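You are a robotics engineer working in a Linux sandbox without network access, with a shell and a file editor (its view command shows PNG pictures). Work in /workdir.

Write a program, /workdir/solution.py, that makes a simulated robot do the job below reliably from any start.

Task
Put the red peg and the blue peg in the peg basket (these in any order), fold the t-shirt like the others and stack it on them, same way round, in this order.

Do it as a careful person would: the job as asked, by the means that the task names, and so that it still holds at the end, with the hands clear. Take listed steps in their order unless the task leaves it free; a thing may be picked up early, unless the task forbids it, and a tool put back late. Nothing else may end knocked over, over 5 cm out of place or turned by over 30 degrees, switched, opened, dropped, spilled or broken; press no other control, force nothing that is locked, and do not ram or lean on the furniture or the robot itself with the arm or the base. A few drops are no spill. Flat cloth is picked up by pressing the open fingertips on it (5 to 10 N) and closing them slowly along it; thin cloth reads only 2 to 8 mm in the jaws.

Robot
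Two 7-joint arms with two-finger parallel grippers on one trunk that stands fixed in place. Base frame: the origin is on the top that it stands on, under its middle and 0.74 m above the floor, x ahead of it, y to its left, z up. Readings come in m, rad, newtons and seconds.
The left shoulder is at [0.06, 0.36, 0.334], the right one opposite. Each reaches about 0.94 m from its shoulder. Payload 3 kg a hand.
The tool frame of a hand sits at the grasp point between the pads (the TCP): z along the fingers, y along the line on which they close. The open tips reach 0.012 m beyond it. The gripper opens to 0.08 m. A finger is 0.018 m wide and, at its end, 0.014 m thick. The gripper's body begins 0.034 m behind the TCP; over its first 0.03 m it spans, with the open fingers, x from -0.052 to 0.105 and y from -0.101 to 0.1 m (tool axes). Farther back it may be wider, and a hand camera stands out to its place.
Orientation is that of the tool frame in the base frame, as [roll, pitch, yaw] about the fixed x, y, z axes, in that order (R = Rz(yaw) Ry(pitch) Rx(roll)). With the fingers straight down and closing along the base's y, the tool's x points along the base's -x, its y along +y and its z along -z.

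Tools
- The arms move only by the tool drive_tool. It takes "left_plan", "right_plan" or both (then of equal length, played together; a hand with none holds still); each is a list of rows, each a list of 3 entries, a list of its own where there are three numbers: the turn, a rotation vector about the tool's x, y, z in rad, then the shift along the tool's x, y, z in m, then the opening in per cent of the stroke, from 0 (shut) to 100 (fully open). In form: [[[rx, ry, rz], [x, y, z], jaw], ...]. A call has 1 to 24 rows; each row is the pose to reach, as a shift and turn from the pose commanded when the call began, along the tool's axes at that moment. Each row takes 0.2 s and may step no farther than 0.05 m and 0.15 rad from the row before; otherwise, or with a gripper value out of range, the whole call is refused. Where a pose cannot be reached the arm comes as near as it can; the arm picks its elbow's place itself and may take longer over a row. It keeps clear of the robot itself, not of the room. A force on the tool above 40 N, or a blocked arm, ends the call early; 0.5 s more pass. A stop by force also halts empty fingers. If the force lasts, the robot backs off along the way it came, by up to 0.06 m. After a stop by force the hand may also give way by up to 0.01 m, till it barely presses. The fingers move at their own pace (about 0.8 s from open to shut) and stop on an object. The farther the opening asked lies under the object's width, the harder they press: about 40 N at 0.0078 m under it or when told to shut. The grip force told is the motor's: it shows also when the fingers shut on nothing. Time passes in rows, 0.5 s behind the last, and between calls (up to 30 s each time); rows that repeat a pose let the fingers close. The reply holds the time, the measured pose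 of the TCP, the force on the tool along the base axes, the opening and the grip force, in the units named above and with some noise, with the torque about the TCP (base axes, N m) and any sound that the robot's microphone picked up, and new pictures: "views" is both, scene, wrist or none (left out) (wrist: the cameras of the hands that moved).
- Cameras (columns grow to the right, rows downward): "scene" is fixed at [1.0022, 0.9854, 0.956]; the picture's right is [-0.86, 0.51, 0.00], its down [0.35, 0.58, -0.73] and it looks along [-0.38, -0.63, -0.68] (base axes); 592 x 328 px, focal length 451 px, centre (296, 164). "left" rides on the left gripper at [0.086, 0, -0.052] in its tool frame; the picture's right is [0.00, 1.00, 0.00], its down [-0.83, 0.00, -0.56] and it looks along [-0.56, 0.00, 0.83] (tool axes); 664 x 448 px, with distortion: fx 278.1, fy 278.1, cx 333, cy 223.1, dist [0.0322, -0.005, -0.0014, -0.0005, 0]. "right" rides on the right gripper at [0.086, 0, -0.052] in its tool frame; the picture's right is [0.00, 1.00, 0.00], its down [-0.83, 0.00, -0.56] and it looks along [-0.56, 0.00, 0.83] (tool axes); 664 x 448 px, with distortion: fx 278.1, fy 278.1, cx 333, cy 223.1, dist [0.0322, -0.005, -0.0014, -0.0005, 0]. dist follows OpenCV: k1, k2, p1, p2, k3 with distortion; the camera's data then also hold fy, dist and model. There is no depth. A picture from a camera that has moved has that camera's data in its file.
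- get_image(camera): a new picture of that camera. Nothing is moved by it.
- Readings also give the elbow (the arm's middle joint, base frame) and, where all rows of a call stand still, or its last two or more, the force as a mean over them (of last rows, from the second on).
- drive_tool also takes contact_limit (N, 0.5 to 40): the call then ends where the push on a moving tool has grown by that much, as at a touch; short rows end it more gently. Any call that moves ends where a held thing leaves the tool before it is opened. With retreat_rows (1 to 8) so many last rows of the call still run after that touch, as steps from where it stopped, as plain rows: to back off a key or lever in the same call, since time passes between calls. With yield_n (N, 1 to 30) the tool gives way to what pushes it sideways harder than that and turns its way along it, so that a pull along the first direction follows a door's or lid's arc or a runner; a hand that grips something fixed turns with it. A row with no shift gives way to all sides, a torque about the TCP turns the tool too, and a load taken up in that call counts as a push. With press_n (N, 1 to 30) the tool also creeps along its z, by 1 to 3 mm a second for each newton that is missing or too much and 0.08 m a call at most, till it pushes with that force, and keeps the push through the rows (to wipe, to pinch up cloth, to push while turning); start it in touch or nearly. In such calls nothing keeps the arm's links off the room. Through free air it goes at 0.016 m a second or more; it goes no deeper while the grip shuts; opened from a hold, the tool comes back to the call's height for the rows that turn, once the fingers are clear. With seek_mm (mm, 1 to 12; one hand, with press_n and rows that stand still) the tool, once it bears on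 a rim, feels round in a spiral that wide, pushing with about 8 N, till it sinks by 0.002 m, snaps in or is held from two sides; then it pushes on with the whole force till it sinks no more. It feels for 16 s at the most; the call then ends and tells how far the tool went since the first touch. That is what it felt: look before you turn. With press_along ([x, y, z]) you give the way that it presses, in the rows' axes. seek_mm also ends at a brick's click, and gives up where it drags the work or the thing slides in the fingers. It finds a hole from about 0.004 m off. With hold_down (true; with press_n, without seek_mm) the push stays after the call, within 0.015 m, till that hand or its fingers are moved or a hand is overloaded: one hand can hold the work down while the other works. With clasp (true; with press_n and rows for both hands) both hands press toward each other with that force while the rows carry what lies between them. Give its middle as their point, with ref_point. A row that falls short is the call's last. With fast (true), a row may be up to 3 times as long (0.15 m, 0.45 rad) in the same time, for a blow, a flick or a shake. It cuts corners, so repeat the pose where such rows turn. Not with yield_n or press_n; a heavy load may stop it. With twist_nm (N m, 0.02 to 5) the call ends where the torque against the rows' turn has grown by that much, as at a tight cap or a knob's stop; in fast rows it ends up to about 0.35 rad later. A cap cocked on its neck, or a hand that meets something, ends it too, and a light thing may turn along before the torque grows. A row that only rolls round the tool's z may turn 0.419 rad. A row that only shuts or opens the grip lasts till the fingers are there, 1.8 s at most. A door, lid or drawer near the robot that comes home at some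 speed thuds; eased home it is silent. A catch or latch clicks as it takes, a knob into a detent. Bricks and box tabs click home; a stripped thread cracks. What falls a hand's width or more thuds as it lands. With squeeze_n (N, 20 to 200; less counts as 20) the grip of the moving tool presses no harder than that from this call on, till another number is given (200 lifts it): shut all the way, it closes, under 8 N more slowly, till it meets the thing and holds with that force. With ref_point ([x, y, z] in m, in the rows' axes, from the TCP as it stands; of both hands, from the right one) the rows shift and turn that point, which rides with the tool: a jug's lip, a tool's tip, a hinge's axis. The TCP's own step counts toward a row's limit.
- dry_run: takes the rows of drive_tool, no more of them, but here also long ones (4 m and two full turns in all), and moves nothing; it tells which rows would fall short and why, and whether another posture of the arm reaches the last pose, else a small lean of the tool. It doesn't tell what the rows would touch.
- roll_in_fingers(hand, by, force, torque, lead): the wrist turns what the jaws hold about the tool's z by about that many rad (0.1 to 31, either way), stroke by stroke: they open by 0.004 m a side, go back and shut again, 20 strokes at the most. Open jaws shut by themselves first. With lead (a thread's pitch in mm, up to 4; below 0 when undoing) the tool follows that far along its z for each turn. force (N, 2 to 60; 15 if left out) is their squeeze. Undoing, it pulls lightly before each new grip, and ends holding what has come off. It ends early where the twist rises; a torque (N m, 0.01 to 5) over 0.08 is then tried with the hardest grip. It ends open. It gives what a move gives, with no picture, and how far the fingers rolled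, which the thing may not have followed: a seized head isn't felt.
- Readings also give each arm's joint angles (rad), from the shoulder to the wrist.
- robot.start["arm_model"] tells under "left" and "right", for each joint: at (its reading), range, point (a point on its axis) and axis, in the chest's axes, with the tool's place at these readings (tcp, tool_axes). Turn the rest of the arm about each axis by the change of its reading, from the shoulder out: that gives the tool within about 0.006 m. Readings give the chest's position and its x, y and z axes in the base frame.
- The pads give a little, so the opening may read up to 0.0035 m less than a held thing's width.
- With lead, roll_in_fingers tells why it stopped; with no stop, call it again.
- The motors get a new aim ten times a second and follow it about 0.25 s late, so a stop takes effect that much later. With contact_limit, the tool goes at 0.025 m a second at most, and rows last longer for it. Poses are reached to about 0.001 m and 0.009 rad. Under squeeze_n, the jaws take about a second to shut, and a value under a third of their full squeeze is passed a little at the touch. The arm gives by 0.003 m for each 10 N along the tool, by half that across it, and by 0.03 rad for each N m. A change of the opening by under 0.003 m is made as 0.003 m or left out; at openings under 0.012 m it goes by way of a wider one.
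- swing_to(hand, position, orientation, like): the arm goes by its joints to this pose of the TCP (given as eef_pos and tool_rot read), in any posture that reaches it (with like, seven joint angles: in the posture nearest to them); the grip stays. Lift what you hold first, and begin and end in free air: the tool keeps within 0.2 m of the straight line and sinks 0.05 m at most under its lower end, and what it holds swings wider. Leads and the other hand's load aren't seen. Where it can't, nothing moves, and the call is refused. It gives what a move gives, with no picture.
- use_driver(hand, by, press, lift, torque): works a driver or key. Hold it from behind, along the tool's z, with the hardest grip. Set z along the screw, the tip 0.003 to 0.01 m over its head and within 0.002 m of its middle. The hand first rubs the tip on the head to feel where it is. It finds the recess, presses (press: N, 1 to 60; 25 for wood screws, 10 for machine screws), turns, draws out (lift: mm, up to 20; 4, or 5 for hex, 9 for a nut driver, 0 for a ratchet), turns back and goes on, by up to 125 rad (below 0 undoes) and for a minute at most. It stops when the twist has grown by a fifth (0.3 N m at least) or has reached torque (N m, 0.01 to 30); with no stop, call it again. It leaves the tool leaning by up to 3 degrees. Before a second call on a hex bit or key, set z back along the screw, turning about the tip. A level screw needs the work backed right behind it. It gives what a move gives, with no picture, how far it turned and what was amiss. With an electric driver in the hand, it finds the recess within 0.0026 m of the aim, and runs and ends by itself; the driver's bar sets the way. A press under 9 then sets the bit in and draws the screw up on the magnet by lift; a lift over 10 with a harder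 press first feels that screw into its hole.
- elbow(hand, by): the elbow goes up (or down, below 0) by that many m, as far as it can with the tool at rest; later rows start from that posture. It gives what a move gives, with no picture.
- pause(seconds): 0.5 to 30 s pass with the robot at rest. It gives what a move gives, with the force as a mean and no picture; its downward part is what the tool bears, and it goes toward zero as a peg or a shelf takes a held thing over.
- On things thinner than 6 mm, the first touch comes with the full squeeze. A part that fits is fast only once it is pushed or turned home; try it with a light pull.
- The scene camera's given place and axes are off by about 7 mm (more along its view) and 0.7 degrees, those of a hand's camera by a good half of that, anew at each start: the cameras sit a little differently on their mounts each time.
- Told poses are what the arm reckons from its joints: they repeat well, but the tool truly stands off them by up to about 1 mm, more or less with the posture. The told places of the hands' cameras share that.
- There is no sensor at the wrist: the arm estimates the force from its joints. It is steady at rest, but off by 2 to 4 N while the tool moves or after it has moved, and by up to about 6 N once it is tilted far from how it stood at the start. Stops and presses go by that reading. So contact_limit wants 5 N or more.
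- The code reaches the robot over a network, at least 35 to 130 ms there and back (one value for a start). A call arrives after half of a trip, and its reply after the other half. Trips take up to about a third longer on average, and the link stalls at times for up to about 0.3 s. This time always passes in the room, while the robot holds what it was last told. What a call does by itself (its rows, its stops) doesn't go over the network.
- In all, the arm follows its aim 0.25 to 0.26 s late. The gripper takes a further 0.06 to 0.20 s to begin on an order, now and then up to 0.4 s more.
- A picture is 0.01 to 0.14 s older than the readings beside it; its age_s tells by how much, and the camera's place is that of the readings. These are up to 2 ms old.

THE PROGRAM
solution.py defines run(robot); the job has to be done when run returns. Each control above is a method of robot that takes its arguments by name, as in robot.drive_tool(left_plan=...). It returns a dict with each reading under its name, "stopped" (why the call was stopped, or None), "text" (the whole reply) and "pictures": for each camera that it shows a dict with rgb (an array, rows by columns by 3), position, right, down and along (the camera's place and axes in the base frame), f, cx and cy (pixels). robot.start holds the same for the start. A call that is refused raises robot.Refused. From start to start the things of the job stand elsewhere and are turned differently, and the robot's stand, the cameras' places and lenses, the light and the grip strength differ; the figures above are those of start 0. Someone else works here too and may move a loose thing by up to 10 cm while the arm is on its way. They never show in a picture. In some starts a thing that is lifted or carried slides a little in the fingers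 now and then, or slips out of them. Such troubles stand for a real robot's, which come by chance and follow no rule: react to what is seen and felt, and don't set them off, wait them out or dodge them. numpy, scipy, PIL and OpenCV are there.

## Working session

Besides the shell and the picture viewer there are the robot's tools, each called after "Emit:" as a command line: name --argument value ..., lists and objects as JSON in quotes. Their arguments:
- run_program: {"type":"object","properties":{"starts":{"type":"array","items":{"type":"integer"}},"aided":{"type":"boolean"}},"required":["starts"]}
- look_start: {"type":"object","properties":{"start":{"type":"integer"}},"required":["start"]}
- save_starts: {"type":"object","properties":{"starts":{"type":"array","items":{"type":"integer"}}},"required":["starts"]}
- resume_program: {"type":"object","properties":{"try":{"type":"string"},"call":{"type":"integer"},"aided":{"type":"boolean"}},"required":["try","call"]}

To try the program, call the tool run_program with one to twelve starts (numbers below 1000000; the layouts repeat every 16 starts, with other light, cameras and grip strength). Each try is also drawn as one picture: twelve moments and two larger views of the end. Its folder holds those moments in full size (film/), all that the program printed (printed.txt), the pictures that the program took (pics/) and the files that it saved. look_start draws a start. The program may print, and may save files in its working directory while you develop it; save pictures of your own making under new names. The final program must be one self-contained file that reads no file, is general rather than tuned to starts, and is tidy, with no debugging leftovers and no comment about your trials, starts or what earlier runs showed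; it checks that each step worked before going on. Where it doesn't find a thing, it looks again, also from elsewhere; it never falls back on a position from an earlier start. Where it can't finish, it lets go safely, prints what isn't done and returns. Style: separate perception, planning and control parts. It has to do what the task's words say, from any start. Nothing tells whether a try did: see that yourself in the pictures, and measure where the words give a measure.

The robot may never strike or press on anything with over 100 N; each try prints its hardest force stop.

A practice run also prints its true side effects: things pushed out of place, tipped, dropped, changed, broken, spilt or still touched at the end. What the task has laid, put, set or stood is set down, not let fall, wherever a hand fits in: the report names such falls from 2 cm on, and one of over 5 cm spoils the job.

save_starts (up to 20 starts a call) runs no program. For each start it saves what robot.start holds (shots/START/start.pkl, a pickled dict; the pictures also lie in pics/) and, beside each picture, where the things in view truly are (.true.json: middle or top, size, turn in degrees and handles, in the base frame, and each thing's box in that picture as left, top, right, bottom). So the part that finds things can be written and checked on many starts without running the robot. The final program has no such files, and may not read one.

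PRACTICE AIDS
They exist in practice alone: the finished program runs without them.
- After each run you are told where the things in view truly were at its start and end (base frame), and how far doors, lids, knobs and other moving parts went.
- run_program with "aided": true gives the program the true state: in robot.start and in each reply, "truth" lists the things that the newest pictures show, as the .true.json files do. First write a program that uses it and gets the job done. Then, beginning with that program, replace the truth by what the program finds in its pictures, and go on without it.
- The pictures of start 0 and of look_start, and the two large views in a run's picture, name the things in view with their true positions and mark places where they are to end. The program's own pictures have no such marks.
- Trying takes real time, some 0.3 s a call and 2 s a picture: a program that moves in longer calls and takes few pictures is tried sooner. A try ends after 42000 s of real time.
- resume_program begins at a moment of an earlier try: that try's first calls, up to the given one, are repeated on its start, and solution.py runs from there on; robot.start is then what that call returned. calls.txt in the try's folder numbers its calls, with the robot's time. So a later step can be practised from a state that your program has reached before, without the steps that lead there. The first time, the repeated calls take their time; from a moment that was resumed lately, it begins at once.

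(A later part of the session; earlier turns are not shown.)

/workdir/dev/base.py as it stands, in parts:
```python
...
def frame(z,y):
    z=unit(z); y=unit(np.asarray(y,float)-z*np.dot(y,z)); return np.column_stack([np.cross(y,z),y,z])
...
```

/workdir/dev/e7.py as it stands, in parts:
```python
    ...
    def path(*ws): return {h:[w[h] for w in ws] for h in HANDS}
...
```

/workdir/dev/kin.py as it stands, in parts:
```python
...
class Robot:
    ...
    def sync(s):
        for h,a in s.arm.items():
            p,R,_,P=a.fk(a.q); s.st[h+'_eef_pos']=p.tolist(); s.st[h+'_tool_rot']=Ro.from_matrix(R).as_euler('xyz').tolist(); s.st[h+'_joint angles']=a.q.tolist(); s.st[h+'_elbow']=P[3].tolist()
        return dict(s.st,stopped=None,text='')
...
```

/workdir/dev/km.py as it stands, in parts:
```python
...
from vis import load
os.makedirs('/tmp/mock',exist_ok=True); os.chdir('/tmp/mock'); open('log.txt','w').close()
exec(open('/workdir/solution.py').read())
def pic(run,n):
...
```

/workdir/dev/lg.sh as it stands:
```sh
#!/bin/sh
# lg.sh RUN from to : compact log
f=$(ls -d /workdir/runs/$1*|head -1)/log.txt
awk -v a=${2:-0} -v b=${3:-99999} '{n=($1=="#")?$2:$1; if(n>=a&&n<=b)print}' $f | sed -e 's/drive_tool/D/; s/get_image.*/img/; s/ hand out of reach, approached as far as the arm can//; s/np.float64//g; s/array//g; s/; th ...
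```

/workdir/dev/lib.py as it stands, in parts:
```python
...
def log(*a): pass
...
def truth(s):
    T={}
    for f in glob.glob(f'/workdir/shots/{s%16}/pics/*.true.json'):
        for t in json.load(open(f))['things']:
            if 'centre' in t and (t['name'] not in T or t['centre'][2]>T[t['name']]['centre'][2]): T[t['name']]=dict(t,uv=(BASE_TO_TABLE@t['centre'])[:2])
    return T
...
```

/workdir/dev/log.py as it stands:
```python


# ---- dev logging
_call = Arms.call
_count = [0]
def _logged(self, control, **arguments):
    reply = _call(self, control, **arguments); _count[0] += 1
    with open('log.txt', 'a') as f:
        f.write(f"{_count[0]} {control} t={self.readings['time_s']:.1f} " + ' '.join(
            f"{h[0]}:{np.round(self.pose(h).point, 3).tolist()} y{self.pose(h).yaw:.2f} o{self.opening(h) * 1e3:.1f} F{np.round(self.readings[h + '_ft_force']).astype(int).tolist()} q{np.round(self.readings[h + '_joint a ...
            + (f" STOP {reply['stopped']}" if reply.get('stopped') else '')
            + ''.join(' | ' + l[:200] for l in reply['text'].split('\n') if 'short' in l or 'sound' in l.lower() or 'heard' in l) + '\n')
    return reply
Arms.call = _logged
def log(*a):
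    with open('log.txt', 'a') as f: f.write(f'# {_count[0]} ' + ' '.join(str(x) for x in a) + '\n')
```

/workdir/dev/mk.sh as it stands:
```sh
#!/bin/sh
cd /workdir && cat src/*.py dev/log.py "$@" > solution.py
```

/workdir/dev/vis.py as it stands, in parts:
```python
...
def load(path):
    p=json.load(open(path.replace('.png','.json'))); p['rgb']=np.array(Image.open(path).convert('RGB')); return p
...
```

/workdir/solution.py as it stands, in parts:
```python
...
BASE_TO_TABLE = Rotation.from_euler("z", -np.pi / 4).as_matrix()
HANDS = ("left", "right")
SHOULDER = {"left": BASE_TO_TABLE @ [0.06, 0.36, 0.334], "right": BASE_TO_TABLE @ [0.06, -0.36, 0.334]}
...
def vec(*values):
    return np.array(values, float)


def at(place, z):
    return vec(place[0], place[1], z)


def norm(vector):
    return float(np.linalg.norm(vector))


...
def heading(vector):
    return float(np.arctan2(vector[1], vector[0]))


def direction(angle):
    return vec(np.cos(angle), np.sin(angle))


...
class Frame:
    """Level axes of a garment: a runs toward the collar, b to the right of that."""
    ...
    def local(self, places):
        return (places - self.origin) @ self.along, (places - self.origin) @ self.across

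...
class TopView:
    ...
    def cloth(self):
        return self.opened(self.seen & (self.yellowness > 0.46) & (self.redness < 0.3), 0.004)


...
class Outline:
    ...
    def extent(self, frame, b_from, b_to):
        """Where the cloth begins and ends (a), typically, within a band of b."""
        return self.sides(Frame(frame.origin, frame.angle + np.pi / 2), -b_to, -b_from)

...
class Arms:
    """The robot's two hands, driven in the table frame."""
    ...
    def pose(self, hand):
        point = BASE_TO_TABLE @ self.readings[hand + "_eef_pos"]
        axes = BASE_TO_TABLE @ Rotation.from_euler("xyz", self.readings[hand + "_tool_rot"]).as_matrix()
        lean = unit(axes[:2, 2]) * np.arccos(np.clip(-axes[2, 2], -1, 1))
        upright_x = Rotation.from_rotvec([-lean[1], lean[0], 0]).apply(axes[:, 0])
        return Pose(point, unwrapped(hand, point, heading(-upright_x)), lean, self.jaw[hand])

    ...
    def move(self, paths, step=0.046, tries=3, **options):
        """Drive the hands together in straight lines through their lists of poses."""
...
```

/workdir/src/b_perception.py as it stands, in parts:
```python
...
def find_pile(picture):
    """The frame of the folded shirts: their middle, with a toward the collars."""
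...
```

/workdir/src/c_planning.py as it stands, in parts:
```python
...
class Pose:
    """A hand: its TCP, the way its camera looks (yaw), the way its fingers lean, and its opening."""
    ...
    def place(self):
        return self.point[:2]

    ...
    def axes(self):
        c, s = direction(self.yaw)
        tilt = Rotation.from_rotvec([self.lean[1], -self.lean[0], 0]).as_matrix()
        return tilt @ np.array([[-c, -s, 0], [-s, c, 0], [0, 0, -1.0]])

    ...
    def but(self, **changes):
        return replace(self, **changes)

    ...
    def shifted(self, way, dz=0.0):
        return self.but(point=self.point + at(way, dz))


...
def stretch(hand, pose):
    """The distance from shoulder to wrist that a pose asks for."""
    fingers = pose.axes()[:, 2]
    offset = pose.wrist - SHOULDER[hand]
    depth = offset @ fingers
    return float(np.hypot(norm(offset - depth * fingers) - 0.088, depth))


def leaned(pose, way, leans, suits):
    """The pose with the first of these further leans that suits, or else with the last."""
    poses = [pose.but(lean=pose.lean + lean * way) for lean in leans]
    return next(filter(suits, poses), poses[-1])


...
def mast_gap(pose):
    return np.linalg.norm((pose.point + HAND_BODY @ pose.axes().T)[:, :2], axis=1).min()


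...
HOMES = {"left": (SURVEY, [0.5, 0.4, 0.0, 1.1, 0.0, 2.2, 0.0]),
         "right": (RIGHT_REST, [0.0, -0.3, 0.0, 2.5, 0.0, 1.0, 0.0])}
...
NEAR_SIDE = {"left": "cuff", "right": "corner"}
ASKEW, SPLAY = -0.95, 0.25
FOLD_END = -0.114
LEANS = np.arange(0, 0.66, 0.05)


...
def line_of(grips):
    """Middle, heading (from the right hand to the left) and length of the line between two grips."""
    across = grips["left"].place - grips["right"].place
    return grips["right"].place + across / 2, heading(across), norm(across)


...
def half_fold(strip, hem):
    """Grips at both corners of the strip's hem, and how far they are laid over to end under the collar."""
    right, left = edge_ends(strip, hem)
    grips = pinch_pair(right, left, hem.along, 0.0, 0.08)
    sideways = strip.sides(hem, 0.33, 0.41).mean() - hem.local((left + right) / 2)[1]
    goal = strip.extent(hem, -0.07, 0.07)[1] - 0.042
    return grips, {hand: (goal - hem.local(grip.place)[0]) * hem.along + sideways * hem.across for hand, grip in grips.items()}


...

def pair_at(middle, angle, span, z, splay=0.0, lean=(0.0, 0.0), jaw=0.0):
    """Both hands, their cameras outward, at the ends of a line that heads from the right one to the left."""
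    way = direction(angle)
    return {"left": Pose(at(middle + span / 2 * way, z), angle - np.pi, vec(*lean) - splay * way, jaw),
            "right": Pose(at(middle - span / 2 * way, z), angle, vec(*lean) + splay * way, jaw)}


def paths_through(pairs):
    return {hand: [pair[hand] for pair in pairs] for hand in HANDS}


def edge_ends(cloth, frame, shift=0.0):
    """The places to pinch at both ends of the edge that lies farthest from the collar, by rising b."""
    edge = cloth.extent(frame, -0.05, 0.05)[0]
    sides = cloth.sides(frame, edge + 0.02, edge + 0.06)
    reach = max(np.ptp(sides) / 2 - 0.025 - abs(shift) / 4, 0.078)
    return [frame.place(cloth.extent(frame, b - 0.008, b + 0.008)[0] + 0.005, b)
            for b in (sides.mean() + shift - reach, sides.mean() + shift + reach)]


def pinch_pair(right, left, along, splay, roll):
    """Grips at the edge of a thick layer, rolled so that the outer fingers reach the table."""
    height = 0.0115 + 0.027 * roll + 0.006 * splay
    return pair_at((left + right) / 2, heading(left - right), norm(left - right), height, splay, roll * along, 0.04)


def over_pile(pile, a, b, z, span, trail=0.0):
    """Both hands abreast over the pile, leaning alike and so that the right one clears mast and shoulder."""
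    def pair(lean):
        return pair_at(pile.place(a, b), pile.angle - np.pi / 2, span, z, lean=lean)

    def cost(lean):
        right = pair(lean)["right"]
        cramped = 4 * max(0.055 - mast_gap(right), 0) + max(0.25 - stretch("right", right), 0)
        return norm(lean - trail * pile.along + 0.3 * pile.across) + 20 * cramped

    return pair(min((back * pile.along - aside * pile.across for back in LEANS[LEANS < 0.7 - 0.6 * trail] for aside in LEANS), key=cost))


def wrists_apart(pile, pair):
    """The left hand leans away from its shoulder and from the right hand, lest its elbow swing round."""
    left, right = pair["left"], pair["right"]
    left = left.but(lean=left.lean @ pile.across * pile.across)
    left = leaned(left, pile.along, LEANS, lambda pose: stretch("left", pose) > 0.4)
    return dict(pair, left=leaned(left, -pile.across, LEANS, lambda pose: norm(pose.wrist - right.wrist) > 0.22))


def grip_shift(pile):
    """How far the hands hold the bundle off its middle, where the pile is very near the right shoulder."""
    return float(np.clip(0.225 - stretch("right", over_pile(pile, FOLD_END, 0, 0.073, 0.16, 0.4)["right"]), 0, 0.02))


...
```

View /workdir/view/a.png

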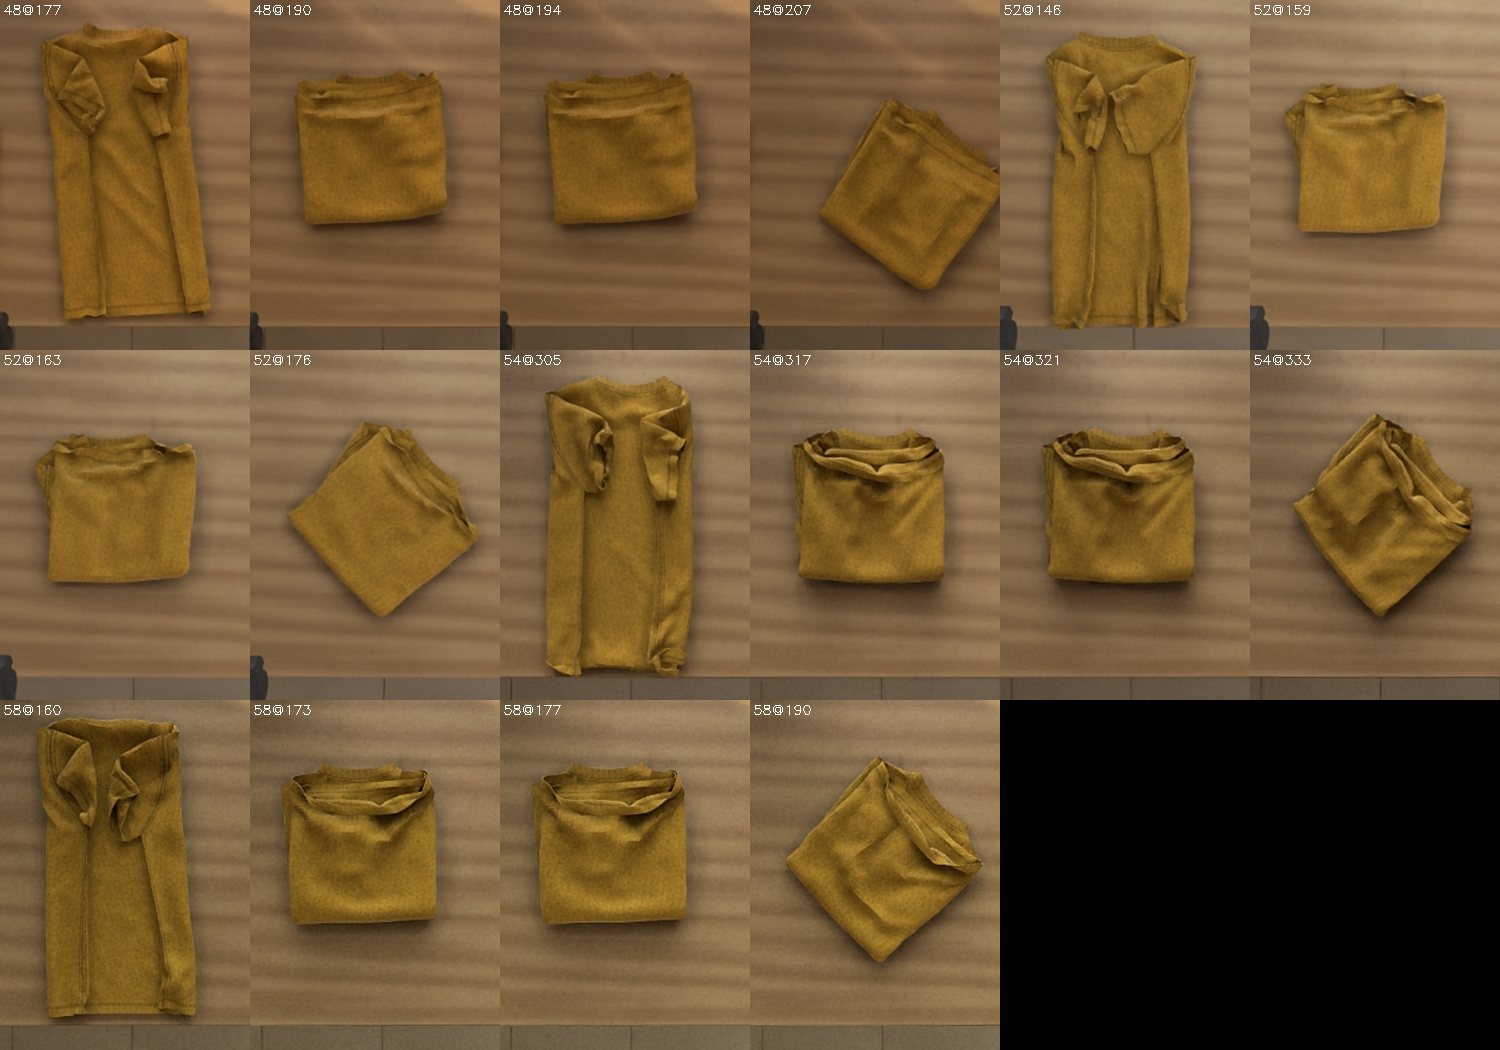

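```bash
cd /workdir && sh dev/lg.sh 029_start58 198 206 520; for r in 48 52 54 58; do grep -E "mount|Room\(" runs/029_start$r/log.txt | sed 's/np.float64//g; s/array//g' | cut -c1-200; done; cat > /tmp/p.py <<'E'
exec(open('/workdir/dev/lib.py').read())
for s in range(16):
    T=truth(s); print(s,[(k,t['uv'].round(3).tolist(),round(t['centre'][2],3),t.get('turn_deg',t.get('turn'))) for k,t in T.items() if 'fold' in k or 'board' in k or 'pile' in k][:2])
E
python3 /tmp/p.py
```

```text
198 D t=384.8 l:[0.34,-0.226,0.02] y-0.82 o5.7 F[-2,1,13] q[0.5,0.4,0.1,2.5,-1.2,0.3,1.8] r:[0.455,-0.347,0.02] y2.31 o6.0 F[2,3,10] q[0.4,0.9,0.3,1.6,0.0,0.8,-2.5]
199 D t=388.2 l:[0.464,-0.149,0.315] y-1.85 o5.3 F[0,-1,0] q[0.4,-0.5,-0.1,2.7,0.2,0.8,-0.9] r:[0.418,-0.31,0.316] y1.31 o5.3 F[4,1,-3] q[0.5,0.2,0.2,1.8,0.2,1.1,-1.5]
200 D t=392.7 l:[0.153,-0.165,0.339] y-3.14 o5.3 F[0,-3,-2] q[1.0,-0.3,-0.1,2.4,0.6,1.3,-1.7] r:[-0.013,-0.162,0.342] y-0.00 o5.1 F[6,4,-3] q[0.7,-1.0,0.5,2.7,0.4,1.7,0.1]
201 D t=394.5 l:[0.082,-0.128,0.295] y-3.14 o5.1 F[-2,-2,-1] q[1.1,-0.2,0.0,2.5,0.6,1.3,-1.6] r:[-0.084,-0.129,0.295] y0.00 o5.1 F[3,2,0] q[0.8,-1.2,0.6,2.9,0.6,1.7,0.2]
202 D t=398.4 l:[0.081,-0.267,0.154] y-3.14 o5.1 F[-4,-4,-2] q[1.0,0.3,-0.0,2.3,1.4,1.0,-2.5] r:[-0.085,-0.246,0.177] y-0.00 o5.1 F[6,4,0] q[1.9,-1.2,-1.2,3.0,-0.7,1.6,0.9] | right: row 9 (row 9: the arm would meet the robot's body; short by 0.032 m and 0.0 rad)
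# 202 setback a hand fell short of its goal
203 D t=399.6 l:[0.083,-0.268,0.155] y-3.15 o5.1 F[-1,-3,-1] q[1.0,0.3,-0.0,2.3,1.4,1.0,-2.5] r:[-0.085,-0.246,0.177] y-0.00 o40.0 F[3,2,0] q[1.9,-1.2,-1.2,3.0,-0.7,1.6,0.9]
204 D t=400.3 l:[0.083,-0.268,0.155] y-3.15 o5.1 F[-1,-3,-1] q[1.0,0.3,-0.0,2.3,1.4,1.0,-2.5] r:[-0.085,-0.246,0.177] y-0.00 o40.0 F[3,2,0] q[1.9,-1.2,-1.2,3.0,-0.7,1.6,0.9] | right: row 1 (row 1: the arm would meet the robot's body; short by 0.023 m and 0.0 rad)
205 D t=404.7 l:[0.408,-0.267,0.09] y-2.13 o5.1 F[0,0,0] q[1.0,0.3,-0.4,2.4,0.3,0.4,-1.0] r:[-0.085,-0.246,0.177] y-0.00 o40.0 F[3,2,0] q[1.9,-1.2,-1.2,3.0,-0.7,1.6,0.9]
206 D t=408.1 l:[0.41,-0.27,0.032] y-2.13 o5.1 F[0,-1,6] q[0.9,0.5,-0.3,2.4,0.4,0.3,-1.1] r:[-0.085,-0.246,0.177] y-0.00 o40.0 F[3,2,0] q[1.9,-1.2,-1.2,3.0,-0.7,1.6,0.9] STOP stopped in row 7 (left hand): the force on the tool changed by as much as was asked
# 10 mount [-0.0029, -0.0032, -0.0059, -0.0042, 0.0041, 0.001] [4, 4, 4]
# 12 Room(pile=Frame(origin=([ 0.11444045, -0.27291989]), angle=(1.428911492872908)), basket=([ 0.8121632 , -0.18958965]))
# 10 mount [-0.0049, -0.0006, -0.0044, -0.0009, -0.0011, -0.0045] [4, 4, 4]
# 12 Room(pile=Frame(origin=([ 0.05999998, -0.27199131]), angle=(1.5707963267948966)), basket=([ 0.7894873 , -0.21568953]))
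# 10 mount [0.0007, 0.0026, 0.0007, -0.0024, 0.0026, -0.0053] [4, 4, 4]
# 12 Room(pile=Frame(origin=([ 0.08883873, -0.24903376]), angle=(1.7121407221079235)), basket=([ 0.79864652, -0.17755529]))
# 10 mount [-0.0021, 0.004, 0.0102, -0.0114, 0.0042, -0.0008] [4, 4, 4]
# 12 Room(pile=Frame(origin=([-0.00185397, -0.24326378]), angle=(1.54433369346527)), basket=([ 0.80206953, -0.19938408]))
0 []
1 []
2 []
3 [('peg board', [0.764, -0.254], 0.005, None)]
4 [('peg board', [0.812, -0.281], 0.005, None)]
5 [('peg board', [0.775, -0.272], 0.005, None)]
6 [('peg board', [0.812, -0.245], 0.005, None)]
7 [('peg board', [0.764, -0.276], 0.005, None)]
8 []
9 [('folded yellow t-shirt', [0.104, -0.244], 0.041, None), ('shirt board', [0.1, -0.239], 0.005, None)]
10 []
11 [('folded yellow t-shirt', [0.12, -0.269], 0.041, None), ('shirt board', [0.118, -0.264], 0.005, None)]
12 []
13 []
14 [('peg board', [0.801, -0.268], 0.005, None)]
15 []
```

```bash
cd /workdir && cat > /tmp/p.py <<'E'
exec(open('/workdir/dev/lib.py').read())
import re
P={}
for d in sorted(glob.glob('/workdir/runs/*')):
    s=int(d.split('start')[1]); 
    if s%16 in P and P[s%16][3]=='log': continue
    if os.path.exists(d+'/log.txt'):
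        m=re.search(r'Room\(pile=Frame\(origin=array\(\[(.*?),(.*?)\]\), angle=(?:np.float64\()?([-\d.]+)',open(d+'/log.txt').read())
        if m: P[s%16]=(round(float(m[1]),3),round(float(m[2]),3),round(np.degrees(float(m[3]))),'log'); continue
    if s%16 not in P:
        for f in sorted(glob.glob(d+'/pics/*left.png'))[:4]:
            p=find_pile(load(f))
            if p: P[s%16]=(*p.origin.round(3).tolist(),round(np.degrees(p.angle)),'pic'); break
for s in range(16):
    if s not in P:
        for f in glob.glob(f'/workdir/shots/{s}/pics/*.png'):
            try: p=find_pile(load(f))
            except Exception as e: p=None
            if p: P[s]=(*p.origin.round(3).tolist(),round(np.degrees(p.angle)),'shot')
    print(s,P.get(s))
E
python3 /tmp/p.py; ls runs | tr '\n' ' '
```

```text
0 (0.114, -0.274, 82, 'log')
1 (0.105, -0.274, 104, 'log')
2 (0.093, -0.249, 84, 'pic')
3 (0.038, -0.259, 63, 'log')
4 (0.061, -0.272, 90, 'log')
5 (0.087, -0.279, 85, 'log')
6 (0.089, -0.249, 98, 'log')
7 (0.068, -0.245, 65, 'pic')
8 (0.099, -0.279, 91, 'pic')
9 (0.104, -0.245, 97, 'log')
10 (-0.002, -0.243, 88, 'log')
11 (0.12, -0.269, 67, 'log')
12 (0.084, -0.262, 84, 'log')
13 (0.126, -0.254, 72, 'pic')
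14 None
15 None
002_start6 003_start6 004_start6 005_start6 006_start10 006_start3 006_start6 006_start9 007_start10 008_start16 008_start17 008_start18 008_start19 008_start20 008_start21 008_start23 008_start24 008_start25 008_start27 008_start28 008_start29 009_start1 009_start2 009_start5 009_start8 010_start10 011_start10 012_start32 012_start33 012_start37 012_start41 013_start35 013_start36 013_start43 013_start44 014_start3 014_start4 014_start9 015_start43 016_start44 017_start43 018_start44 019_start10 020_start43 021_start44 022_start10 023_start10 024_start10 025_start10 026_start10 027_start10 028_start43 029_start48 029_start52 029_start54 029_start58 
```

```bash
cd /workdir && cp -r src src_v029 && python3 - <<'E'
import re
p='src/c_planning.py'; s=open(p).read()
a=s.index('def pair_at('); b=s.index('def paths_through')
s=s[:a]+'''def pair_at(middle, angle, span, z, splay=(0.0, 0.0), lean=(0.0, 0.0), jaw=0.0):
    """Both hands, their cameras outward, at the ends of a line that heads from the right one to the left."""
    way = direction(angle)
    return {"left": Pose(at(middle + span / 2 * way, z), angle - np.pi, vec(*lean) - splay[0] * way, jaw),
            "right": Pose(at(middle - span / 2 * way, z), angle, vec(*lean) + splay[1] * way, jaw)}


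'''+s[b:]
a=s.index('def edge_ends(')
s=s[:a]+'''def edge_ends(cloth, frame, shift=0.0):
    """The places to pinch at both ends of the edge that lies farthest from the collar, by rising b."""
    edge = cloth.extent(frame, -0.05, 0.05)[0]
    sides = cloth.sides(frame, edge + 0.02, edge + 0.06)
    reach = max(np.ptp(sides) / 2 - 0.025, 0.078)
    return [frame.place(cloth.extent(frame, b - 0.008, b + 0.008)[0] + 0.005, b)
            for b in sides.mean() + vec(-reach - shift / 3, reach - shift)]


def pinch_pair(right, left, along, roll, splay=(0.0, 0.0)):
    """Grips at the edge of a thick layer, rolled so that the outer fingers reach the table."""
    pair = pair_at((left + right) / 2, heading(left - right), norm(left - right), 0.0115 + 0.027 * roll, splay, roll * along, 0.04)
    return {hand: pair[hand].shifted((0, 0), 0.006 * abs(tilt)) for hand, tilt in zip(HANDS, splay)}


def over_pile(pile, a, b, z, span, trail):
    """Both hands abreast over the pile, their fingers trailing, and leaning so that the right arm has room."""
    def pair(lean):
        return pair_at(pile.place(a, b), pile.angle - np.pi / 2, span, z, (2.5 * max(0.16 - span, 0) + 0.05, 0), lean)

    def cost(lean):
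        right = pair(lean)["right"]
        cramped = 4 * max(0.055 - mast_gap(right), 0) + max(0.25 - stretch("right", right), 0)
        return norm(lean - trail * pile.along + 0.15 * pile.across) + 20 * cramped

    return pair(min((back * pile.along - aside * pile.across for back in LEANS[LEANS < trail + 0.12] for aside in LEANS), key=cost))


def wrists_apart(pile, pair):
    """The left hand leans away from the right hand, lest its elbow swing round."""
    left, right = pair["left"], pair["right"]
    return dict(pair, left=leaned(left, -pile.across, LEANS, lambda pose: norm(pose.wrist - right.wrist) > 0.22))


def grip_shift(pile):
    """How far inward the right hand holds the bundle, where the pile is very near its shoulder."""
    nearest = norm(pile.place(0, -0.078) - SHOULDER["right"][:2])
    return float(np.clip(0.175 - nearest, 0, 0.03))


def way_to_pile(pile, grips, along):
    """The way on which two hands lift the bundle by its fold, turn it, let it down behind the pile and draw it on."""
    middle, angle, span = line_of(grips)
    b = grip_shift(pile) * (2 / 3 + 0.2)
    rear = next((a for a in (0.135, 0.13, 0.125) if mast_gap(over_pile(pile, a, b, 0.27, span, 0.55)["right"]) > 0.054), 0.12)
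    lift = [pair_at(middle + 0.02 * along, angle - 0.1, span, 0.08, SPLAY), pair_at(middle + 0.06 * along, 1.7, span, 0.2, SPLAY),
            pair_at(vec(0.44, -0.23), 1.3, span, 0.32, SPLAY), pair_at(vec(0.33, -0.21), 0.7, span, 0.34, SPLAY)]
    arrive = [wrists_apart(pile, over_pile(pile, *station, span, trail)) for *station, trail in (
        (0.09, b + 0.07, 0.34, 0.3), (rear, b, 0.33, 0.55), (rear, b, 0.27, 0.55))]
    draw = [over_pile(pile, rear + (FOLD_END - rear) * part, b, 0.27 - 0.197 * part, span, 0.55 - 0.15 * part)
            for part in np.linspace(0.2, 1, 5)]
    draw[:2] = [wrists_apart(pile, pair) for pair in draw[:2]]
    return [lift[:3], lift[3:] + arrive[:1], arrive[1:2], arrive[2:], draw[:2], draw[2:]]
'''
s=s.replace('ASKEW, SPLAY = -0.95, 0.25','ASKEW, SPLAY = -0.95, (0.35, 0.0)')
s=s.replace('grips = pinch_pair(right, left, hem.along, 0.0, 0.08)','grips = pinch_pair(right, left, hem.along, 0.08)')
open(p,'w').write(s)
E
sh dev/mk.sh
cat > /tmp/k3.py <<'E'
import sys,re,os; sys.path.insert(0,'/workdir/dev'); from kin import *
os.makedirs('/tmp/mock',exist_ok=True); os.chdir('/tmp/mock')
exec(open('/workdir/solution.py').read())
relay = vec(0.40, -0.285); along = direction(ASKEW + np.pi / 2); angle = ASKEW + np.pi + 0.1
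def go(u,v,deg):
    r=Robot({}); 
    for h in HANDS:
        a=r.arm[h]; pose=HOMES[h][0]; a.q=a.ik(np.array(HOMES[h][1]),BASE_TO_TABLE.T@pose.point,BASE_TO_TABLE.T@pose.axes(),{},100)
    r.start.update(r.sync()); arms=Arms(r); open('log.txt','w').close()
    pile = Frame(vec(u, v), np.radians(deg)); span=0.156-grip_shift(pile)*2/3; grips = pair_at(relay, angle, span, 0.022, SPLAY, 0.13 * along)
    try:
      arms.move(paths_through([pair_at(relay, 1.0, 0.3, 0.2, SPLAY), pair_at(relay, angle - 0.25, span + 0.06, 0.1, SPLAY), pair_at(relay, angle, span, 0.06, SPLAY), grips]))
      q0=[np.round(r.arm[h].q,1).tolist() for h in HANDS]
      r.trace.clear()
      for leg in way_to_pile(pile, grips, along): arms.move(paths_through(leg), step=0.032)
    except Setback as s: print(s)
    if u==.131: print(q0)
    QL=np.array([t[1] for t in r.trace if t[0]=='left']); QR=np.array([t[1] for t in r.trace if t[0]=='right'])
    W=sum(way_to_pile(pile, grips, along),[])[4:]; print(round(grip_shift(pile),3),end=" ")
    print(u,v,deg,'L q2min %.2f q3 %.2f q6min %.2f q4min %.1f| R q4max %.2f q3 %.2f q2min %.2f'%(QL[:,1].min(),abs(QL[:,2]).max(),QL[8:,5].min(),QL[:,3].min(),QR[:,3].max(),abs(QR[:,2]).max(),QR[:,1].min()),
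      ' '.join('%.1f,%.1f/%.1f,%.1f'%tuple(x for h in HANDS for x in (-w[h].lean@pile.across,w[h].lean@pile.along)) for w in W).replace('-0.0','0').replace('0.','.'), 'mast %.3f'%min(mast_gap(w['right']) for w in W),'rear %.3f'%pile.local(W[2]['right'].place)[0])
for p in ((.131,-.261,81),(.105,-.274,104),(.093,-.249,84),(.038,-.259,63),(.061,-.272,90),(.068,-.245,65),(.104,-.245,97),(.12,-.269,67),(.06,-.24,105),(-.002,-.243,88),(.0,-.28,68),(.0,-.27,105),(0,-.24,62)): go(*p)
E
python3 /tmp/k3.py
```

```text
a hand fell short of its goal
[[1.6, 0.6, -0.6, 2.6, 0.9, -0.1, 0.2], [0.4, 0.8, 0.3, 1.8, -0.3, 0.5, -2.2]]
0.0 0.131 -0.261 81 L q2min -1.69 q3 2.57 q6min 0.52 q4min 1.5| R q4max 2.90 q3 0.34 q2min -0.77 .5,.3/.2,.3 .5,.6/.2,.6 .6,.6/.2,.6 .7,.5/.3,.5 .7,.4/.4,.4 .5,.5/.4,.5 .4,.5/.4,.5 .3,.5/.2,.5 mast 0.076 rear 0.135
0.0 0.105 -0.274 104 L q2min 0.11 q3 2.57 q6min 0.52 q4min 1.7| R q4max 2.91 q3 0.34 q2min -0.95 .5,.3/.2,.3 .5,.6/.2,.6 .7,.5/.3,.5 .7,.5/.4,.5 .7,.5/.3,.6 .3,.6/.2,.6 .2,.5/.2,.5 .2,.4/.2,.4 mast 0.082 rear 0.135
a hand fell short of its goal
0.0 0.093 -0.249 84 L q2min -1.73 q3 2.57 q6min 0.52 q4min 1.6| R q4max 2.91 q3 0.34 q2min -0.78 .5,.3/.1,.3 .8,.6/.4,.6 .9,.6/.5,.6 .8,.4/.4,.4 .9,.3/.5,.3 .6,.5/.6,.5 .6,.4/.5,.4 .5,.4/.4,.4 mast 0.056 rear 0.135
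a hand fell short of its goal
0.0 0.038 -0.259 63 L q2min -1.73 q3 2.57 q6min 0.52 q4min 1.4| R q4max 3.04 q3 0.51 q2min -0.95 .5,.3/.2,.3 .7,.4/.3,.4 .7,.2/.3,.2 .8,.0/.4,.1 1.1,.0/.6,.0 .7,0/.6,.0 .7,0/.6,.0 .7,.5/.6,.5 mast 0.056 rear 0.135
a hand fell short of its goal
0.0 0.061 -0.272 90 L q2min -1.73 q3 2.57 q6min 0.52 q4min 1.5| R q4max 2.92 q3 0.34 q2min -1.03 .5,.3/.2,.3 .6,.4/.2,.4 .9,.5/.5,.5 1.0,.5/.6,.5 1.1,.5/.7,.5 .7,.5/.6,.5 .6,.5/.5,.5 .4,.5/.4,.5 mast 0.058 rear 0.135
a hand fell short of its goal
0.0 0.068 -0.245 65 L q2min -1.73 q3 2.57 q6min 0.52 q4min 1.4| R q4max 3.02 q3 0.50 q2min -0.88 .5,.3/.2,.3 .6,.5/.2,.5 .8,.5/.4,.5 .7,.1/.4,.2 1.1,.2/.7,.2 .7,.0/.7,.0 .7,.0/.7,.0 .7,.5/.6,.5 mast 0.055 rear 0.135
0.0 0.104 -0.245 97 L q2min 0.10 q3 2.57 q6min 0.52 q4min 1.8| R q4max 2.91 q3 0.34 q2min -0.88 .5,.3/.2,.3 .6,.6/.2,.6 .7,.6/.4,.6 .7,.4/.4,.4 .8,.5/.4,.5 .4,.5/.4,.5 .3,.5/.2,.5 .2,.4/.2,.4 mast 0.056 rear 0.135
a hand fell short of its goal
0.0 0.12 -0.269 67 L q2min -1.72 q3 2.57 q6min 0.52 q4min 1.3| R q4max 2.91 q3 0.39 q2min -0.76 .5,.3/.2,.3 .5,.6/.2,.6 .6,.5/.2,.5 .7,.4/.3,.4 .9,.4/.4,.4 .6,.4/.6,.4 .6,.3/.6,.3 .6,.5/.5,.5 mast 0.074 rear 0.135
0.0 0.06 -0.24 105 L q2min 0.11 q3 2.57 q6min 0.52 q4min 1.8| R q4max 2.95 q3 0.34 q2min -0.93 .5,.3/.2,.3 .8,.7/.4,.7 .8,.7/.4,.7 1.0,.5/.6,.5 1.0,.5/.6,.5 .6,.5/.5,.5 .4,.5/.4,.5 .3,.5/.2,.5 mast 0.054 rear 0.135
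a hand fell short of its goal
0.03 -0.002 -0.243 88 L q2min -1.73 q3 2.56 q6min 0.66 q4min 1.7| R q4max 2.99 q3 0.41 q2min -0.94 .6,.3/.2,.3 1.2,.7/.6,.7 1.3,.7/.7,.7 1.2,.2/.7,.2 1.2,0/.7,.0 .8,.6/.7,.6 .8,.5/.7,.5 .7,.5/.6,.5 mast 0.057 rear 0.125
a hand fell short of its goal
0.028 0.0 -0.28 68 L q2min -1.73 q3 2.56 q6min 0.66 q4min 1.3| R q4max 3.04 q3 0.44 q2min -1.02 .6,.3/.2,.3 .8,.3/.3,.4 .9,.2/.4,.2 1.1,.1/.6,.1 1.2,.0/.7,.0 .8,0/.7,.0 .8,.5/.6,.5 .8,.5/.6,.5 mast 0.057 rear 0.135
0.03 0.0 -0.27 105 L q2min 0.10 q3 2.56 q6min 0.66 q4min 1.7| R q4max 2.93 q3 0.38 q2min -1.09 .6,.3/.2,.3 .9,.4/.4,.4 1.2,.4/.6,.4 1.2,.3/.7,.2 1.3,.6/.7,.6 .7,.5/.6,.5 .6,.5/.5,.5 .4,.5/.3,.5 mast 0.066 rear 0.135
a hand fell short of its goal
0.004 0 -0.24 62 L q2min -1.73 q3 2.57 q6min 0.51 q4min 1.4| R q4max 3.04 q3 0.85 q2min -1.04 .5,.3/.2,.3 1.1,.6/.7,.6 1.1,.6/.7,.6 1.1,.2/.7,.2 1.1,.0/.7,.0 .7,.0/.7,.0 .7,.0/.7,.0 .7,.5/.7,.5 mast 0.055 rear 0.130
```

```bash
cd /workdir && python3 - <<'E'
p='src/c_planning.py'; s=open(p).read()
a=s.index('def wrists_apart('); b=s.index('def grip_shift')
s=s[:a]+s[b:]
a=s.index('    lift = [pair_at(middle + 0.02')
s=s[:a]+'''    lift = [pair_at(middle, angle - 0.1, span, 0.08, SPLAY), pair_at(vec(0.4, -0.35), 1.7, span, 0.2, SPLAY),
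            pair_at(vec(0.38, -0.38), 1.1, span, 0.32, SPLAY), pair_at(vec(0.28, -0.34), 0.3, span, 0.33, SPLAY)]
    arrive = [over_pile(pile, *station, span, trail) for *station, trail in (
        (0.03, b + 0.07, 0.33, 0.4), (rear, b, 0.32, 0.55), (rear, b, 0.27, 0.55))]
    draw = [over_pile(pile, rear + (FOLD_END - rear) * part, b, 0.27 - 0.197 * part, span, 0.55 - 0.15 * part)
            for part in np.linspace(0.2, 1, 5)]
    return [lift[:3], lift[3:] + arrive[:1], arrive[1:2], arrive[2:], draw[:2], draw[2:]]
'''
s=s.replace('SPLAY = -0.95, (0.35, 0.0)','SPLAY = -0.95, (0.25, -0.1)')
s=s.replace('''        return pair_at(pile.place(a, b), pile.angle - np.pi / 2, span, z, (2.5 * max(0.16 - span, 0) + 0.05, 0), lean)
''','''        hands = pair_at(pile.place(a, b), pile.angle - np.pi / 2, span, z, (5 * max(0.17 - span, 0), 0), lean)
        return dict(hands, left=hands["left"].but(lean=hands["left"].lean + (trail - lean @ pile.along) * pile.along))
''')
open(p,'w').write(s)
E
sh dev/mk.sh; sed -i 's/arms.move(paths_through(\[pair_at(relay, 1.0, 0.3, 0.2, SPLAY), pair_at(relay, angle - 0.25, span + 0.06, 0.1, SPLAY)/arms.move(paths_through([pair_at(relay, 1.0, 0.3, 0.2, (.25,.25)), pair_at(relay, angle - 0.25, span + 0.06, 0.1, (.25,.1))/' /tmp/k3.py; python3 /tmp/k3.py
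```

```text
[[0.8, 0.4, -0.2, 2.5, -1.2, 0.2, 1.7], [0.6, 0.8, 0.1, 1.8, -0.2, 0.4, -2.2]]
0.0 0.131 -0.261 81 L q2min -0.22 q3 0.43 q6min 0.53 q4min 1.6| R q4max 2.90 q3 0.21 q2min -0.73 .2,.4/.2,.4 .2,.6/.2,.6 .3,.5/.2,.6 .4,.5/.3,.5 .4,.5/.4,.4 .5,.5/.4,.5 .4,.4/.4,.5 .3,.4/.2,.5 mast 0.076 rear 0.135
0.0 0.105 -0.274 104 L q2min -0.33 q3 0.46 q6min 0.53 q4min 1.8| R q4max 2.92 q3 0.26 q2min -0.93 .2,.4/.2,.4 .2,.6/.2,.6 .4,.6/.3,.5 .4,.5/.4,.5 .4,.5/.3,.6 .3,.5/.2,.6 .2,.4/.2,.5 .2,.4/.2,.4 mast 0.082 rear 0.135
0.0 0.093 -0.249 84 L q2min -0.26 q3 0.44 q6min 0.53 q4min 1.7| R q4max 2.91 q3 0.21 q2min -0.75 .2,.4/.2,.4 .4,.6/.4,.6 .5,.6/.5,.6 .5,.5/.4,.4 .6,.5/.5,.3 .6,.5/.6,.5 .6,.4/.5,.4 .5,.4/.4,.4 mast 0.056 rear 0.135
0.0 0.038 -0.259 63 L q2min -0.11 q3 0.53 q6min 0.53 q4min 1.1| R q4max 3.04 q3 0.36 q2min -0.98 .3,.4/.2,.3 .4,.6/.4,.4 .4,.6/.3,.2 .5,.5/.4,.1 .7,.5/.6,.0 .7,.5/.6,.0 .7,.4/.6,.0 .7,.4/.6,.5 mast 0.058 rear 0.135
0.0 0.061 -0.272 90 L q2min -0.23 q3 0.47 q6min 0.53 q4min 1.6| R q4max 2.92 q3 0.28 q2min -0.95 .2,.4/.2,.4 .4,.6/.3,.4 .6,.6/.5,.5 .7,.5/.6,.5 .7,.5/.7,.5 .7,.5/.6,.5 .6,.4/.5,.5 .4,.4/.4,.5 mast 0.058 rear 0.135
0.0 0.068 -0.245 65 L q2min -0.11 q3 0.50 q6min 0.53 q4min 1.3| R q4max 3.03 q3 0.32 q2min -0.89 .2,.4/.1,.4 .4,.6/.3,.5 .5,.5/.4,.5 .4,.5/.4,.2 .7,.5/.7,.2 .7,.5/.7,.0 .7,.4/.7,.0 .7,.4/.6,.5 mast 0.055 rear 0.135
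0.0 0.104 -0.245 97 L q2min -0.38 q3 0.43 q6min 0.53 q4min 1.8| R q4max 2.92 q3 0.21 q2min -0.85 .2,.4/.2,.4 .3,.6/.2,.6 .4,.6/.4,.6 .4,.5/.4,.4 .5,.5/.4,.5 .4,.5/.4,.5 .3,.4/.2,.5 .2,.4/.2,.4 mast 0.056 rear 0.135
0.0 0.12 -0.269 67 L q2min -0.11 q3 0.46 q6min 0.53 q4min 1.3| R q4max 2.91 q3 0.23 q2min -0.72 .2,.4/.2,.4 .2,.6/.2,.6 .3,.6/.2,.5 .4,.5/.3,.4 .5,.5/.4,.4 .6,.5/.6,.4 .6,.4/.6,.3 .6,.4/.5,.5 mast 0.074 rear 0.135
0.0 0.06 -0.24 105 L q2min -0.47 q3 0.46 q6min 0.53 q4min 2.0| R q4max 2.96 q3 0.22 q2min -0.86 .2,.4/.2,.4 .5,.6/.4,.7 .5,.6/.4,.7 .6,.5/.6,.5 .6,.5/.6,.5 .6,.5/.5,.5 .4,.4/.4,.5 .3,.4/.2,.5 mast 0.054 rear 0.135
0.03 -0.002 -0.243 88 L q2min -0.22 q3 0.43 q6min 0.53 q4min 1.7| R q4max 2.99 q3 0.24 q2min -0.95 .3,.4/.2,.4 .8,.6/.7,.7 .8,.6/.7,.7 .8,.5/.7,.2 .8,.5/.7,.0 .8,.5/.7,.6 .8,.4/.7,.5 .8,.4/.6,.5 mast 0.057 rear 0.125
0.028 0.0 -0.28 68 L q2min -0.09 q3 0.51 q6min 0.53 q4min 0.9| R q4max 3.04 q3 0.30 q2min -1.04 .3,.4/.2,.4 .5,.6/.3,.3 .6,.6/.4,.2 .8,.5/.6,.1 .8,.5/.7,.0 .8,.5/.7,.0 .8,.4/.6,.5 .8,.4/.6,.5 mast 0.057 rear 0.135
0.03 0.0 -0.27 105 L q2min -0.36 q3 0.44 q6min 0.53 q4min 1.9| R q4max 2.93 q3 0.24 q2min -1.01 .3,.4/.2,.4 .6,.6/.4,.4 .8,.6/.6,.4 .8,.5/.7,.2 .8,.5/.7,.6 .8,.5/.6,.5 .6,.4/.5,.5 .4,.4/.3,.5 mast 0.066 rear 0.135
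a hand fell short of its goal
0.004 0 -0.24 62 L q2min -0.11 q3 0.53 q6min 0.53 q4min 1.2| R q4max 3.04 q3 0.58 q2min -1.04 .4,.4/.3,.3 .7,.6/.7,.6 .7,.6/.7,.6 .7,.5/.7,.2 .7,.5/.7,.0 .7,.5/.7,.0 .7,.4/.7,.0 .7,.4/.7,.5 mast 0.055 rear 0.130
```

```bash
cd /workdir && python3 - <<'E'
p='src/c_planning.py'; s=open(p).read()
a=s.index('def over_pile('); 
s=s[:a]+'''def grip_shift(pile):
    """How far inward the right hand holds the bundle, where the pile is very near its shoulder."""
    nearest = norm(pile.place(0, -0.078) - SHOULDER["right"][:2])
    return float(np.clip(0.175 - nearest, 0, 0.03))


def over_pile(pile, a, b, z, span, back, aside):
    """Both hands abreast over the pile; their fingers lean back toward the collars, and aside."""
    pair = pair_at(pile.place(a, b), pile.angle - np.pi / 2, span, z, (5 * max(0.17 - span, 0), 0), -aside * pile.across)
    return {hand: pose.but(lean=pose.lean + lean * pile.along) for (hand, pose), lean in zip(pair.items(), (TRAIL, back))}


def laying_path(pile, span):
    """Let the hanging bundle down just behind the pile and draw it on; the right arm clears mast and shoulder."""
    b = 0.87 * grip_shift(pile)

    def path(rear, back, aside):
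        stations = [(rear, 0.32)] + list(np.linspace((rear, 0.27), (FOLD_END, 0.073), 6))
        return [over_pile(pile, a, b, z, span, back, aside) for a, z in stations]

    def cost(choice):
        rights = [pair["right"] for pair in path(*choice)]
        cramped = 4 * max(0.055 - mast_gap(rights[0]), 0) + max(0.238 - min(stretch("right", pose) for pose in rights), 0)
        return 20 * cramped - 15 * choice[0] + np.hypot(choice[1] - TRAIL, choice[2] - 0.1)

    best = min(itertools.product((0.135, 0.125, 0.115), np.arange(0.2, 0.61, 0.1), np.arange(0.1, 0.71, 0.06)), key=cost)
    log('lay', np.round(best, 3), round(min(stretch("right", pair["right"]) for pair in path(*best)), 3))  #DEV
    return [over_pile(pile, 0.03, b + 0.07, 0.33, span, 0.8 * best[1], 0.6 * best[2])] + path(*best)


def way_to_pile(pile, grips):
    """The legs of the way on which two hands lift the bundle by its fold, turn it and lay it on the pile."""
    middle, angle, span = line_of(grips)
    lift = [pair_at(place, turn, span, z, SPLAY) for place, turn, z in (
        (middle, angle - 0.1, 0.08), (vec(0.4, -0.36), 1.7, 0.2), (vec(0.38, -0.39), 1.1, 0.32), (vec(0.28, -0.34), 0.3, 0.33))]
    lay = laying_path(pile, span)
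    return [lift[:3], lift[3:] + lay[:2], lay[2:3], lay[3:5], lay[5:]]
'''
s=s.replace('FOLD_END = -0.114\nLEANS = np.arange(0, 0.66, 0.05)\n','FOLD_END, TRAIL = -0.114, 0.5\n')
open(p,'w').write(s)
E
sh dev/mk.sh; python3 - <<'E'
s=open('/tmp/k3.py').read()
s=s.replace('way_to_pile(pile, grips, along)','way_to_pile(pile, grips)')
a=s.index("      ' '.join('%.1f,%.1f/"); b=s.index('\nfor p in')
s=s[:a]+"      [l for l in open('log.txt') if 'lay' in l][0][5:-1], 'mast %.3f'%min(mast_gap(w['right']) for w in W), 'Lq2',QL[::4,1].round(1).tolist() if u==.104 else '')"+s[b:]
open('/tmp/k3.py','w').write(s)
E
time python3 /tmp/k3.py
```

```text
[[0.8, 0.4, -0.2, 2.5, -1.2, 0.2, 1.7], [0.6, 0.8, 0.1, 1.8, -0.2, 0.4, -2.2]]
0.0 0.131 -0.261 81 L q2min -0.23 q3 0.49 q6min 0.53 q4min 1.5| R q4max 2.92 q3 0.22 q2min -0.60 ay [0.135 0.5   0.34 ] 0.242 mast 0.086 Lq2 
0.0 0.105 -0.274 104 L q2min -0.39 q3 0.54 q6min 0.53 q4min 1.7| R q4max 2.94 q3 0.23 q2min -0.82 ay [0.135 0.5   0.28 ] 0.24 mast 0.083 Lq2 
0.0 0.093 -0.249 84 L q2min -0.28 q3 0.49 q6min 0.53 q4min 1.6| R q4max 2.91 q3 0.24 q2min -0.62 lay [0.135 0.6   0.52 ] 0.245 mast 0.060 Lq2 
0.0 0.038 -0.259 63 L q2min -0.08 q3 0.57 q6min 0.53 q4min 0.9| R q4max 3.04 q3 0.26 q2min -0.74 lay [0.135 0.2   0.7  ] 0.196 mast 0.065 Lq2 
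0.0 0.061 -0.272 90 L q2min -0.26 q3 0.51 q6min 0.53 q4min 1.5| R q4max 2.93 q3 0.21 q2min -0.70 lay [0.135 0.5   0.58 ] 0.242 mast 0.066 Lq2 
0.0 0.068 -0.245 65 L q2min -0.08 q3 0.53 q6min 0.53 q4min 1.1| R q4max 2.99 q3 0.22 q2min -0.64 lay [0.135 0.3   0.7  ] 0.221 mast 0.058 Lq2 
0.0 0.104 -0.245 97 L q2min -0.44 q3 0.52 q6min 0.53 q4min 1.8| R q4max 2.92 q3 0.23 q2min -0.73 lay [0.135 0.6   0.34 ] 0.241 mast 0.060 Lq2 [0.3, 0.1, -0.1, -0.1, -0.1, -0.1, -0.1, -0.4, -0.1, 0.3, 0.7]
0.0 0.12 -0.269 67 L q2min -0.08 q3 0.50 q6min 0.53 q4min 1.1| R q4max 2.92 q3 0.23 q2min -0.55 lay [0.135 0.5   0.52 ] 0.24 mast 0.095 Lq2 
0.0 0.06 -0.24 105 L q2min -0.50 q3 0.53 q6min 0.53 q4min 1.9| R q4max 2.91 q3 0.18 q2min -0.75 lay [0.125 0.6   0.52 ] 0.245 mast 0.056 Lq2 
0.03 -0.002 -0.243 88 L q2min -0.22 q3 0.47 q6min 0.54 q4min 1.6| R q4max 2.96 q3 0.19 q2min -0.71 lay [0.115 0.5   0.7  ] 0.233 mast 0.055 Lq2 
0.028 0.0 -0.28 68 L q2min -0.06 q3 0.55 q6min 0.54 q4min 0.5| R q4max 3.04 q3 0.19 q2min -0.76 lay [0.135 0.3   0.7  ] 0.212 mast 0.078 Lq2 
0.03 0.0 -0.27 105 L q2min -0.42 q3 0.49 q6min 0.54 q4min 1.8| R q4max 2.94 q3 0.16 q2min -0.77 lay [0.135 0.5   0.64 ] 0.242 mast 0.067 Lq2 
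a hand fell short of its goal
0.004 0 -0.24 62 L q2min -0.08 q3 0.60 q6min 0.53 q4min 1.7| R q4max 3.04 q3 0.25 q2min -0.99 lay [0.135 0.6   0.7  ] 0.145 mast 0.057 Lq2 
real	0m4.800s
user	0m4.653s
sys	0m0.114s
```

```bash
cd /workdir && python3 - <<'E'
p='src/c_planning.py'; s=open(p).read()
s=s.replace('''    nearest = norm(pile.place(0, -0.078) - SHOULDER["right"][:2])
    return float(np.clip(0.175 - nearest, 0, 0.03))''','''    nearest = norm(pile.place(-0.06, -0.078) - SHOULDER["right"][:2])
    return float(np.clip(0.185 - nearest, 0, 0.03))''')
s=s.replace('''        (middle, angle - 0.1, 0.08), (vec(0.4, -0.36), 1.7, 0.2), (vec(0.38, -0.39), 1.1, 0.32), (vec(0.28, -0.34), 0.3, 0.33))]''',
'''        (middle - vec(0, 0.02), angle - 0.1, 0.08), (vec(0.4, -0.41), 1.7, 0.19), (vec(0.38, -0.44), 1.1, 0.3), (vec(0.28, -0.4), 0.3, 0.32))]''')
s=s.replace('over_pile(pile, 0.03, b + 0.07, 0.33, span','over_pile(pile, 0.0, b + 0.06, 0.325, span')
open(p,'w').write(s)
E
sh dev/mk.sh; python3 /tmp/k3.py
```

```text
[[0.8, 0.4, -0.2, 2.5, -1.2, 0.2, 1.7], [0.6, 0.8, 0.1, 1.8, -0.2, 0.4, -2.2]]
0.0 0.131 -0.261 81 L q2min -0.32 q3 0.96 q6min 0.45 q4min 1.5| R q4max 2.92 q3 0.19 q2min -0.61 ay [0.135 0.5   0.34 ] 0.242 mast 0.086 Lq2 
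0.0 0.105 -0.274 104 L q2min -0.50 q3 1.01 q6min 0.45 q4min 1.8| R q4max 2.94 q3 0.20 q2min -0.82 ay [0.135 0.5   0.28 ] 0.24 mast 0.083 Lq2 
0.0 0.093 -0.249 84 L q2min -0.37 q3 0.98 q6min 0.45 q4min 1.6| R q4max 2.90 q3 0.21 q2min -0.64 lay [0.135 0.6   0.52 ] 0.245 mast 0.060 Lq2 
0.03 0.038 -0.259 63 L q2min 0.13 q3 0.96 q6min 0.45 q4min 0.7| R q4max 2.97 q3 0.23 q2min -0.69 lay [0.135 0.2   0.7  ] 0.232 mast 0.082 Lq2 
0.0 0.061 -0.272 90 L q2min -0.36 q3 1.02 q6min 0.45 q4min 1.5| R q4max 2.93 q3 0.17 q2min -0.71 lay [0.135 0.5   0.58 ] 0.242 mast 0.066 Lq2 
0.0 0.068 -0.245 65 L q2min -0.02 q3 1.03 q6min 0.45 q4min 1.1| R q4max 2.99 q3 0.25 q2min -0.72 lay [0.135 0.3   0.7  ] 0.221 mast 0.058 Lq2 
0.0 0.104 -0.245 97 L q2min -0.55 q3 1.00 q6min 0.45 q4min 1.8| R q4max 2.92 q3 0.20 q2min -0.73 lay [0.135 0.6   0.34 ] 0.241 mast 0.060 Lq2 [0.3, 0.2, 0.1, 0.1, 0.1, 0.1, 0.0, -0.2, -0.5, -0.0, 0.6]
0.0 0.12 -0.269 67 L q2min -0.03 q3 0.97 q6min 0.45 q4min 1.1| R q4max 2.92 q3 0.20 q2min -0.61 lay [0.135 0.5   0.52 ] 0.24 mast 0.095 Lq2 
0.0 0.06 -0.24 105 L q2min -0.61 q3 1.02 q6min 0.45 q4min 2.0| R q4max 2.91 q3 0.15 q2min -0.75 lay [0.125 0.6   0.52 ] 0.245 mast 0.056 Lq2 
0.03 -0.002 -0.243 88 L q2min -0.29 q3 0.92 q6min 0.45 q4min 1.6| R q4max 2.96 q3 0.17 q2min -0.74 lay [0.115 0.5   0.7  ] 0.233 mast 0.055 Lq2 
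0.03 0.0 -0.28 68 L q2min 0.13 q3 1.01 q6min 0.45 q4min 0.5| R q4max 3.03 q3 0.20 q2min -0.81 lay [0.135 0.3   0.7  ] 0.215 mast 0.080 Lq2 
0.024 0.0 -0.27 105 L q2min -0.52 q3 0.96 q6min 0.45 q4min 1.9| R q4max 2.96 q3 0.25 q2min -0.81 lay [0.135 0.4   0.64 ] 0.236 mast 0.071 Lq2 
a hand fell short of its goal
0.03 0 -0.24 62 L q2min 0.12 q3 1.00 q6min 0.45 q4min 0.9| R q4max 3.04 q3 0.29 q2min -0.85 lay [0.135 0.2   0.7  ] 0.188 mast 0.062 Lq2 
```

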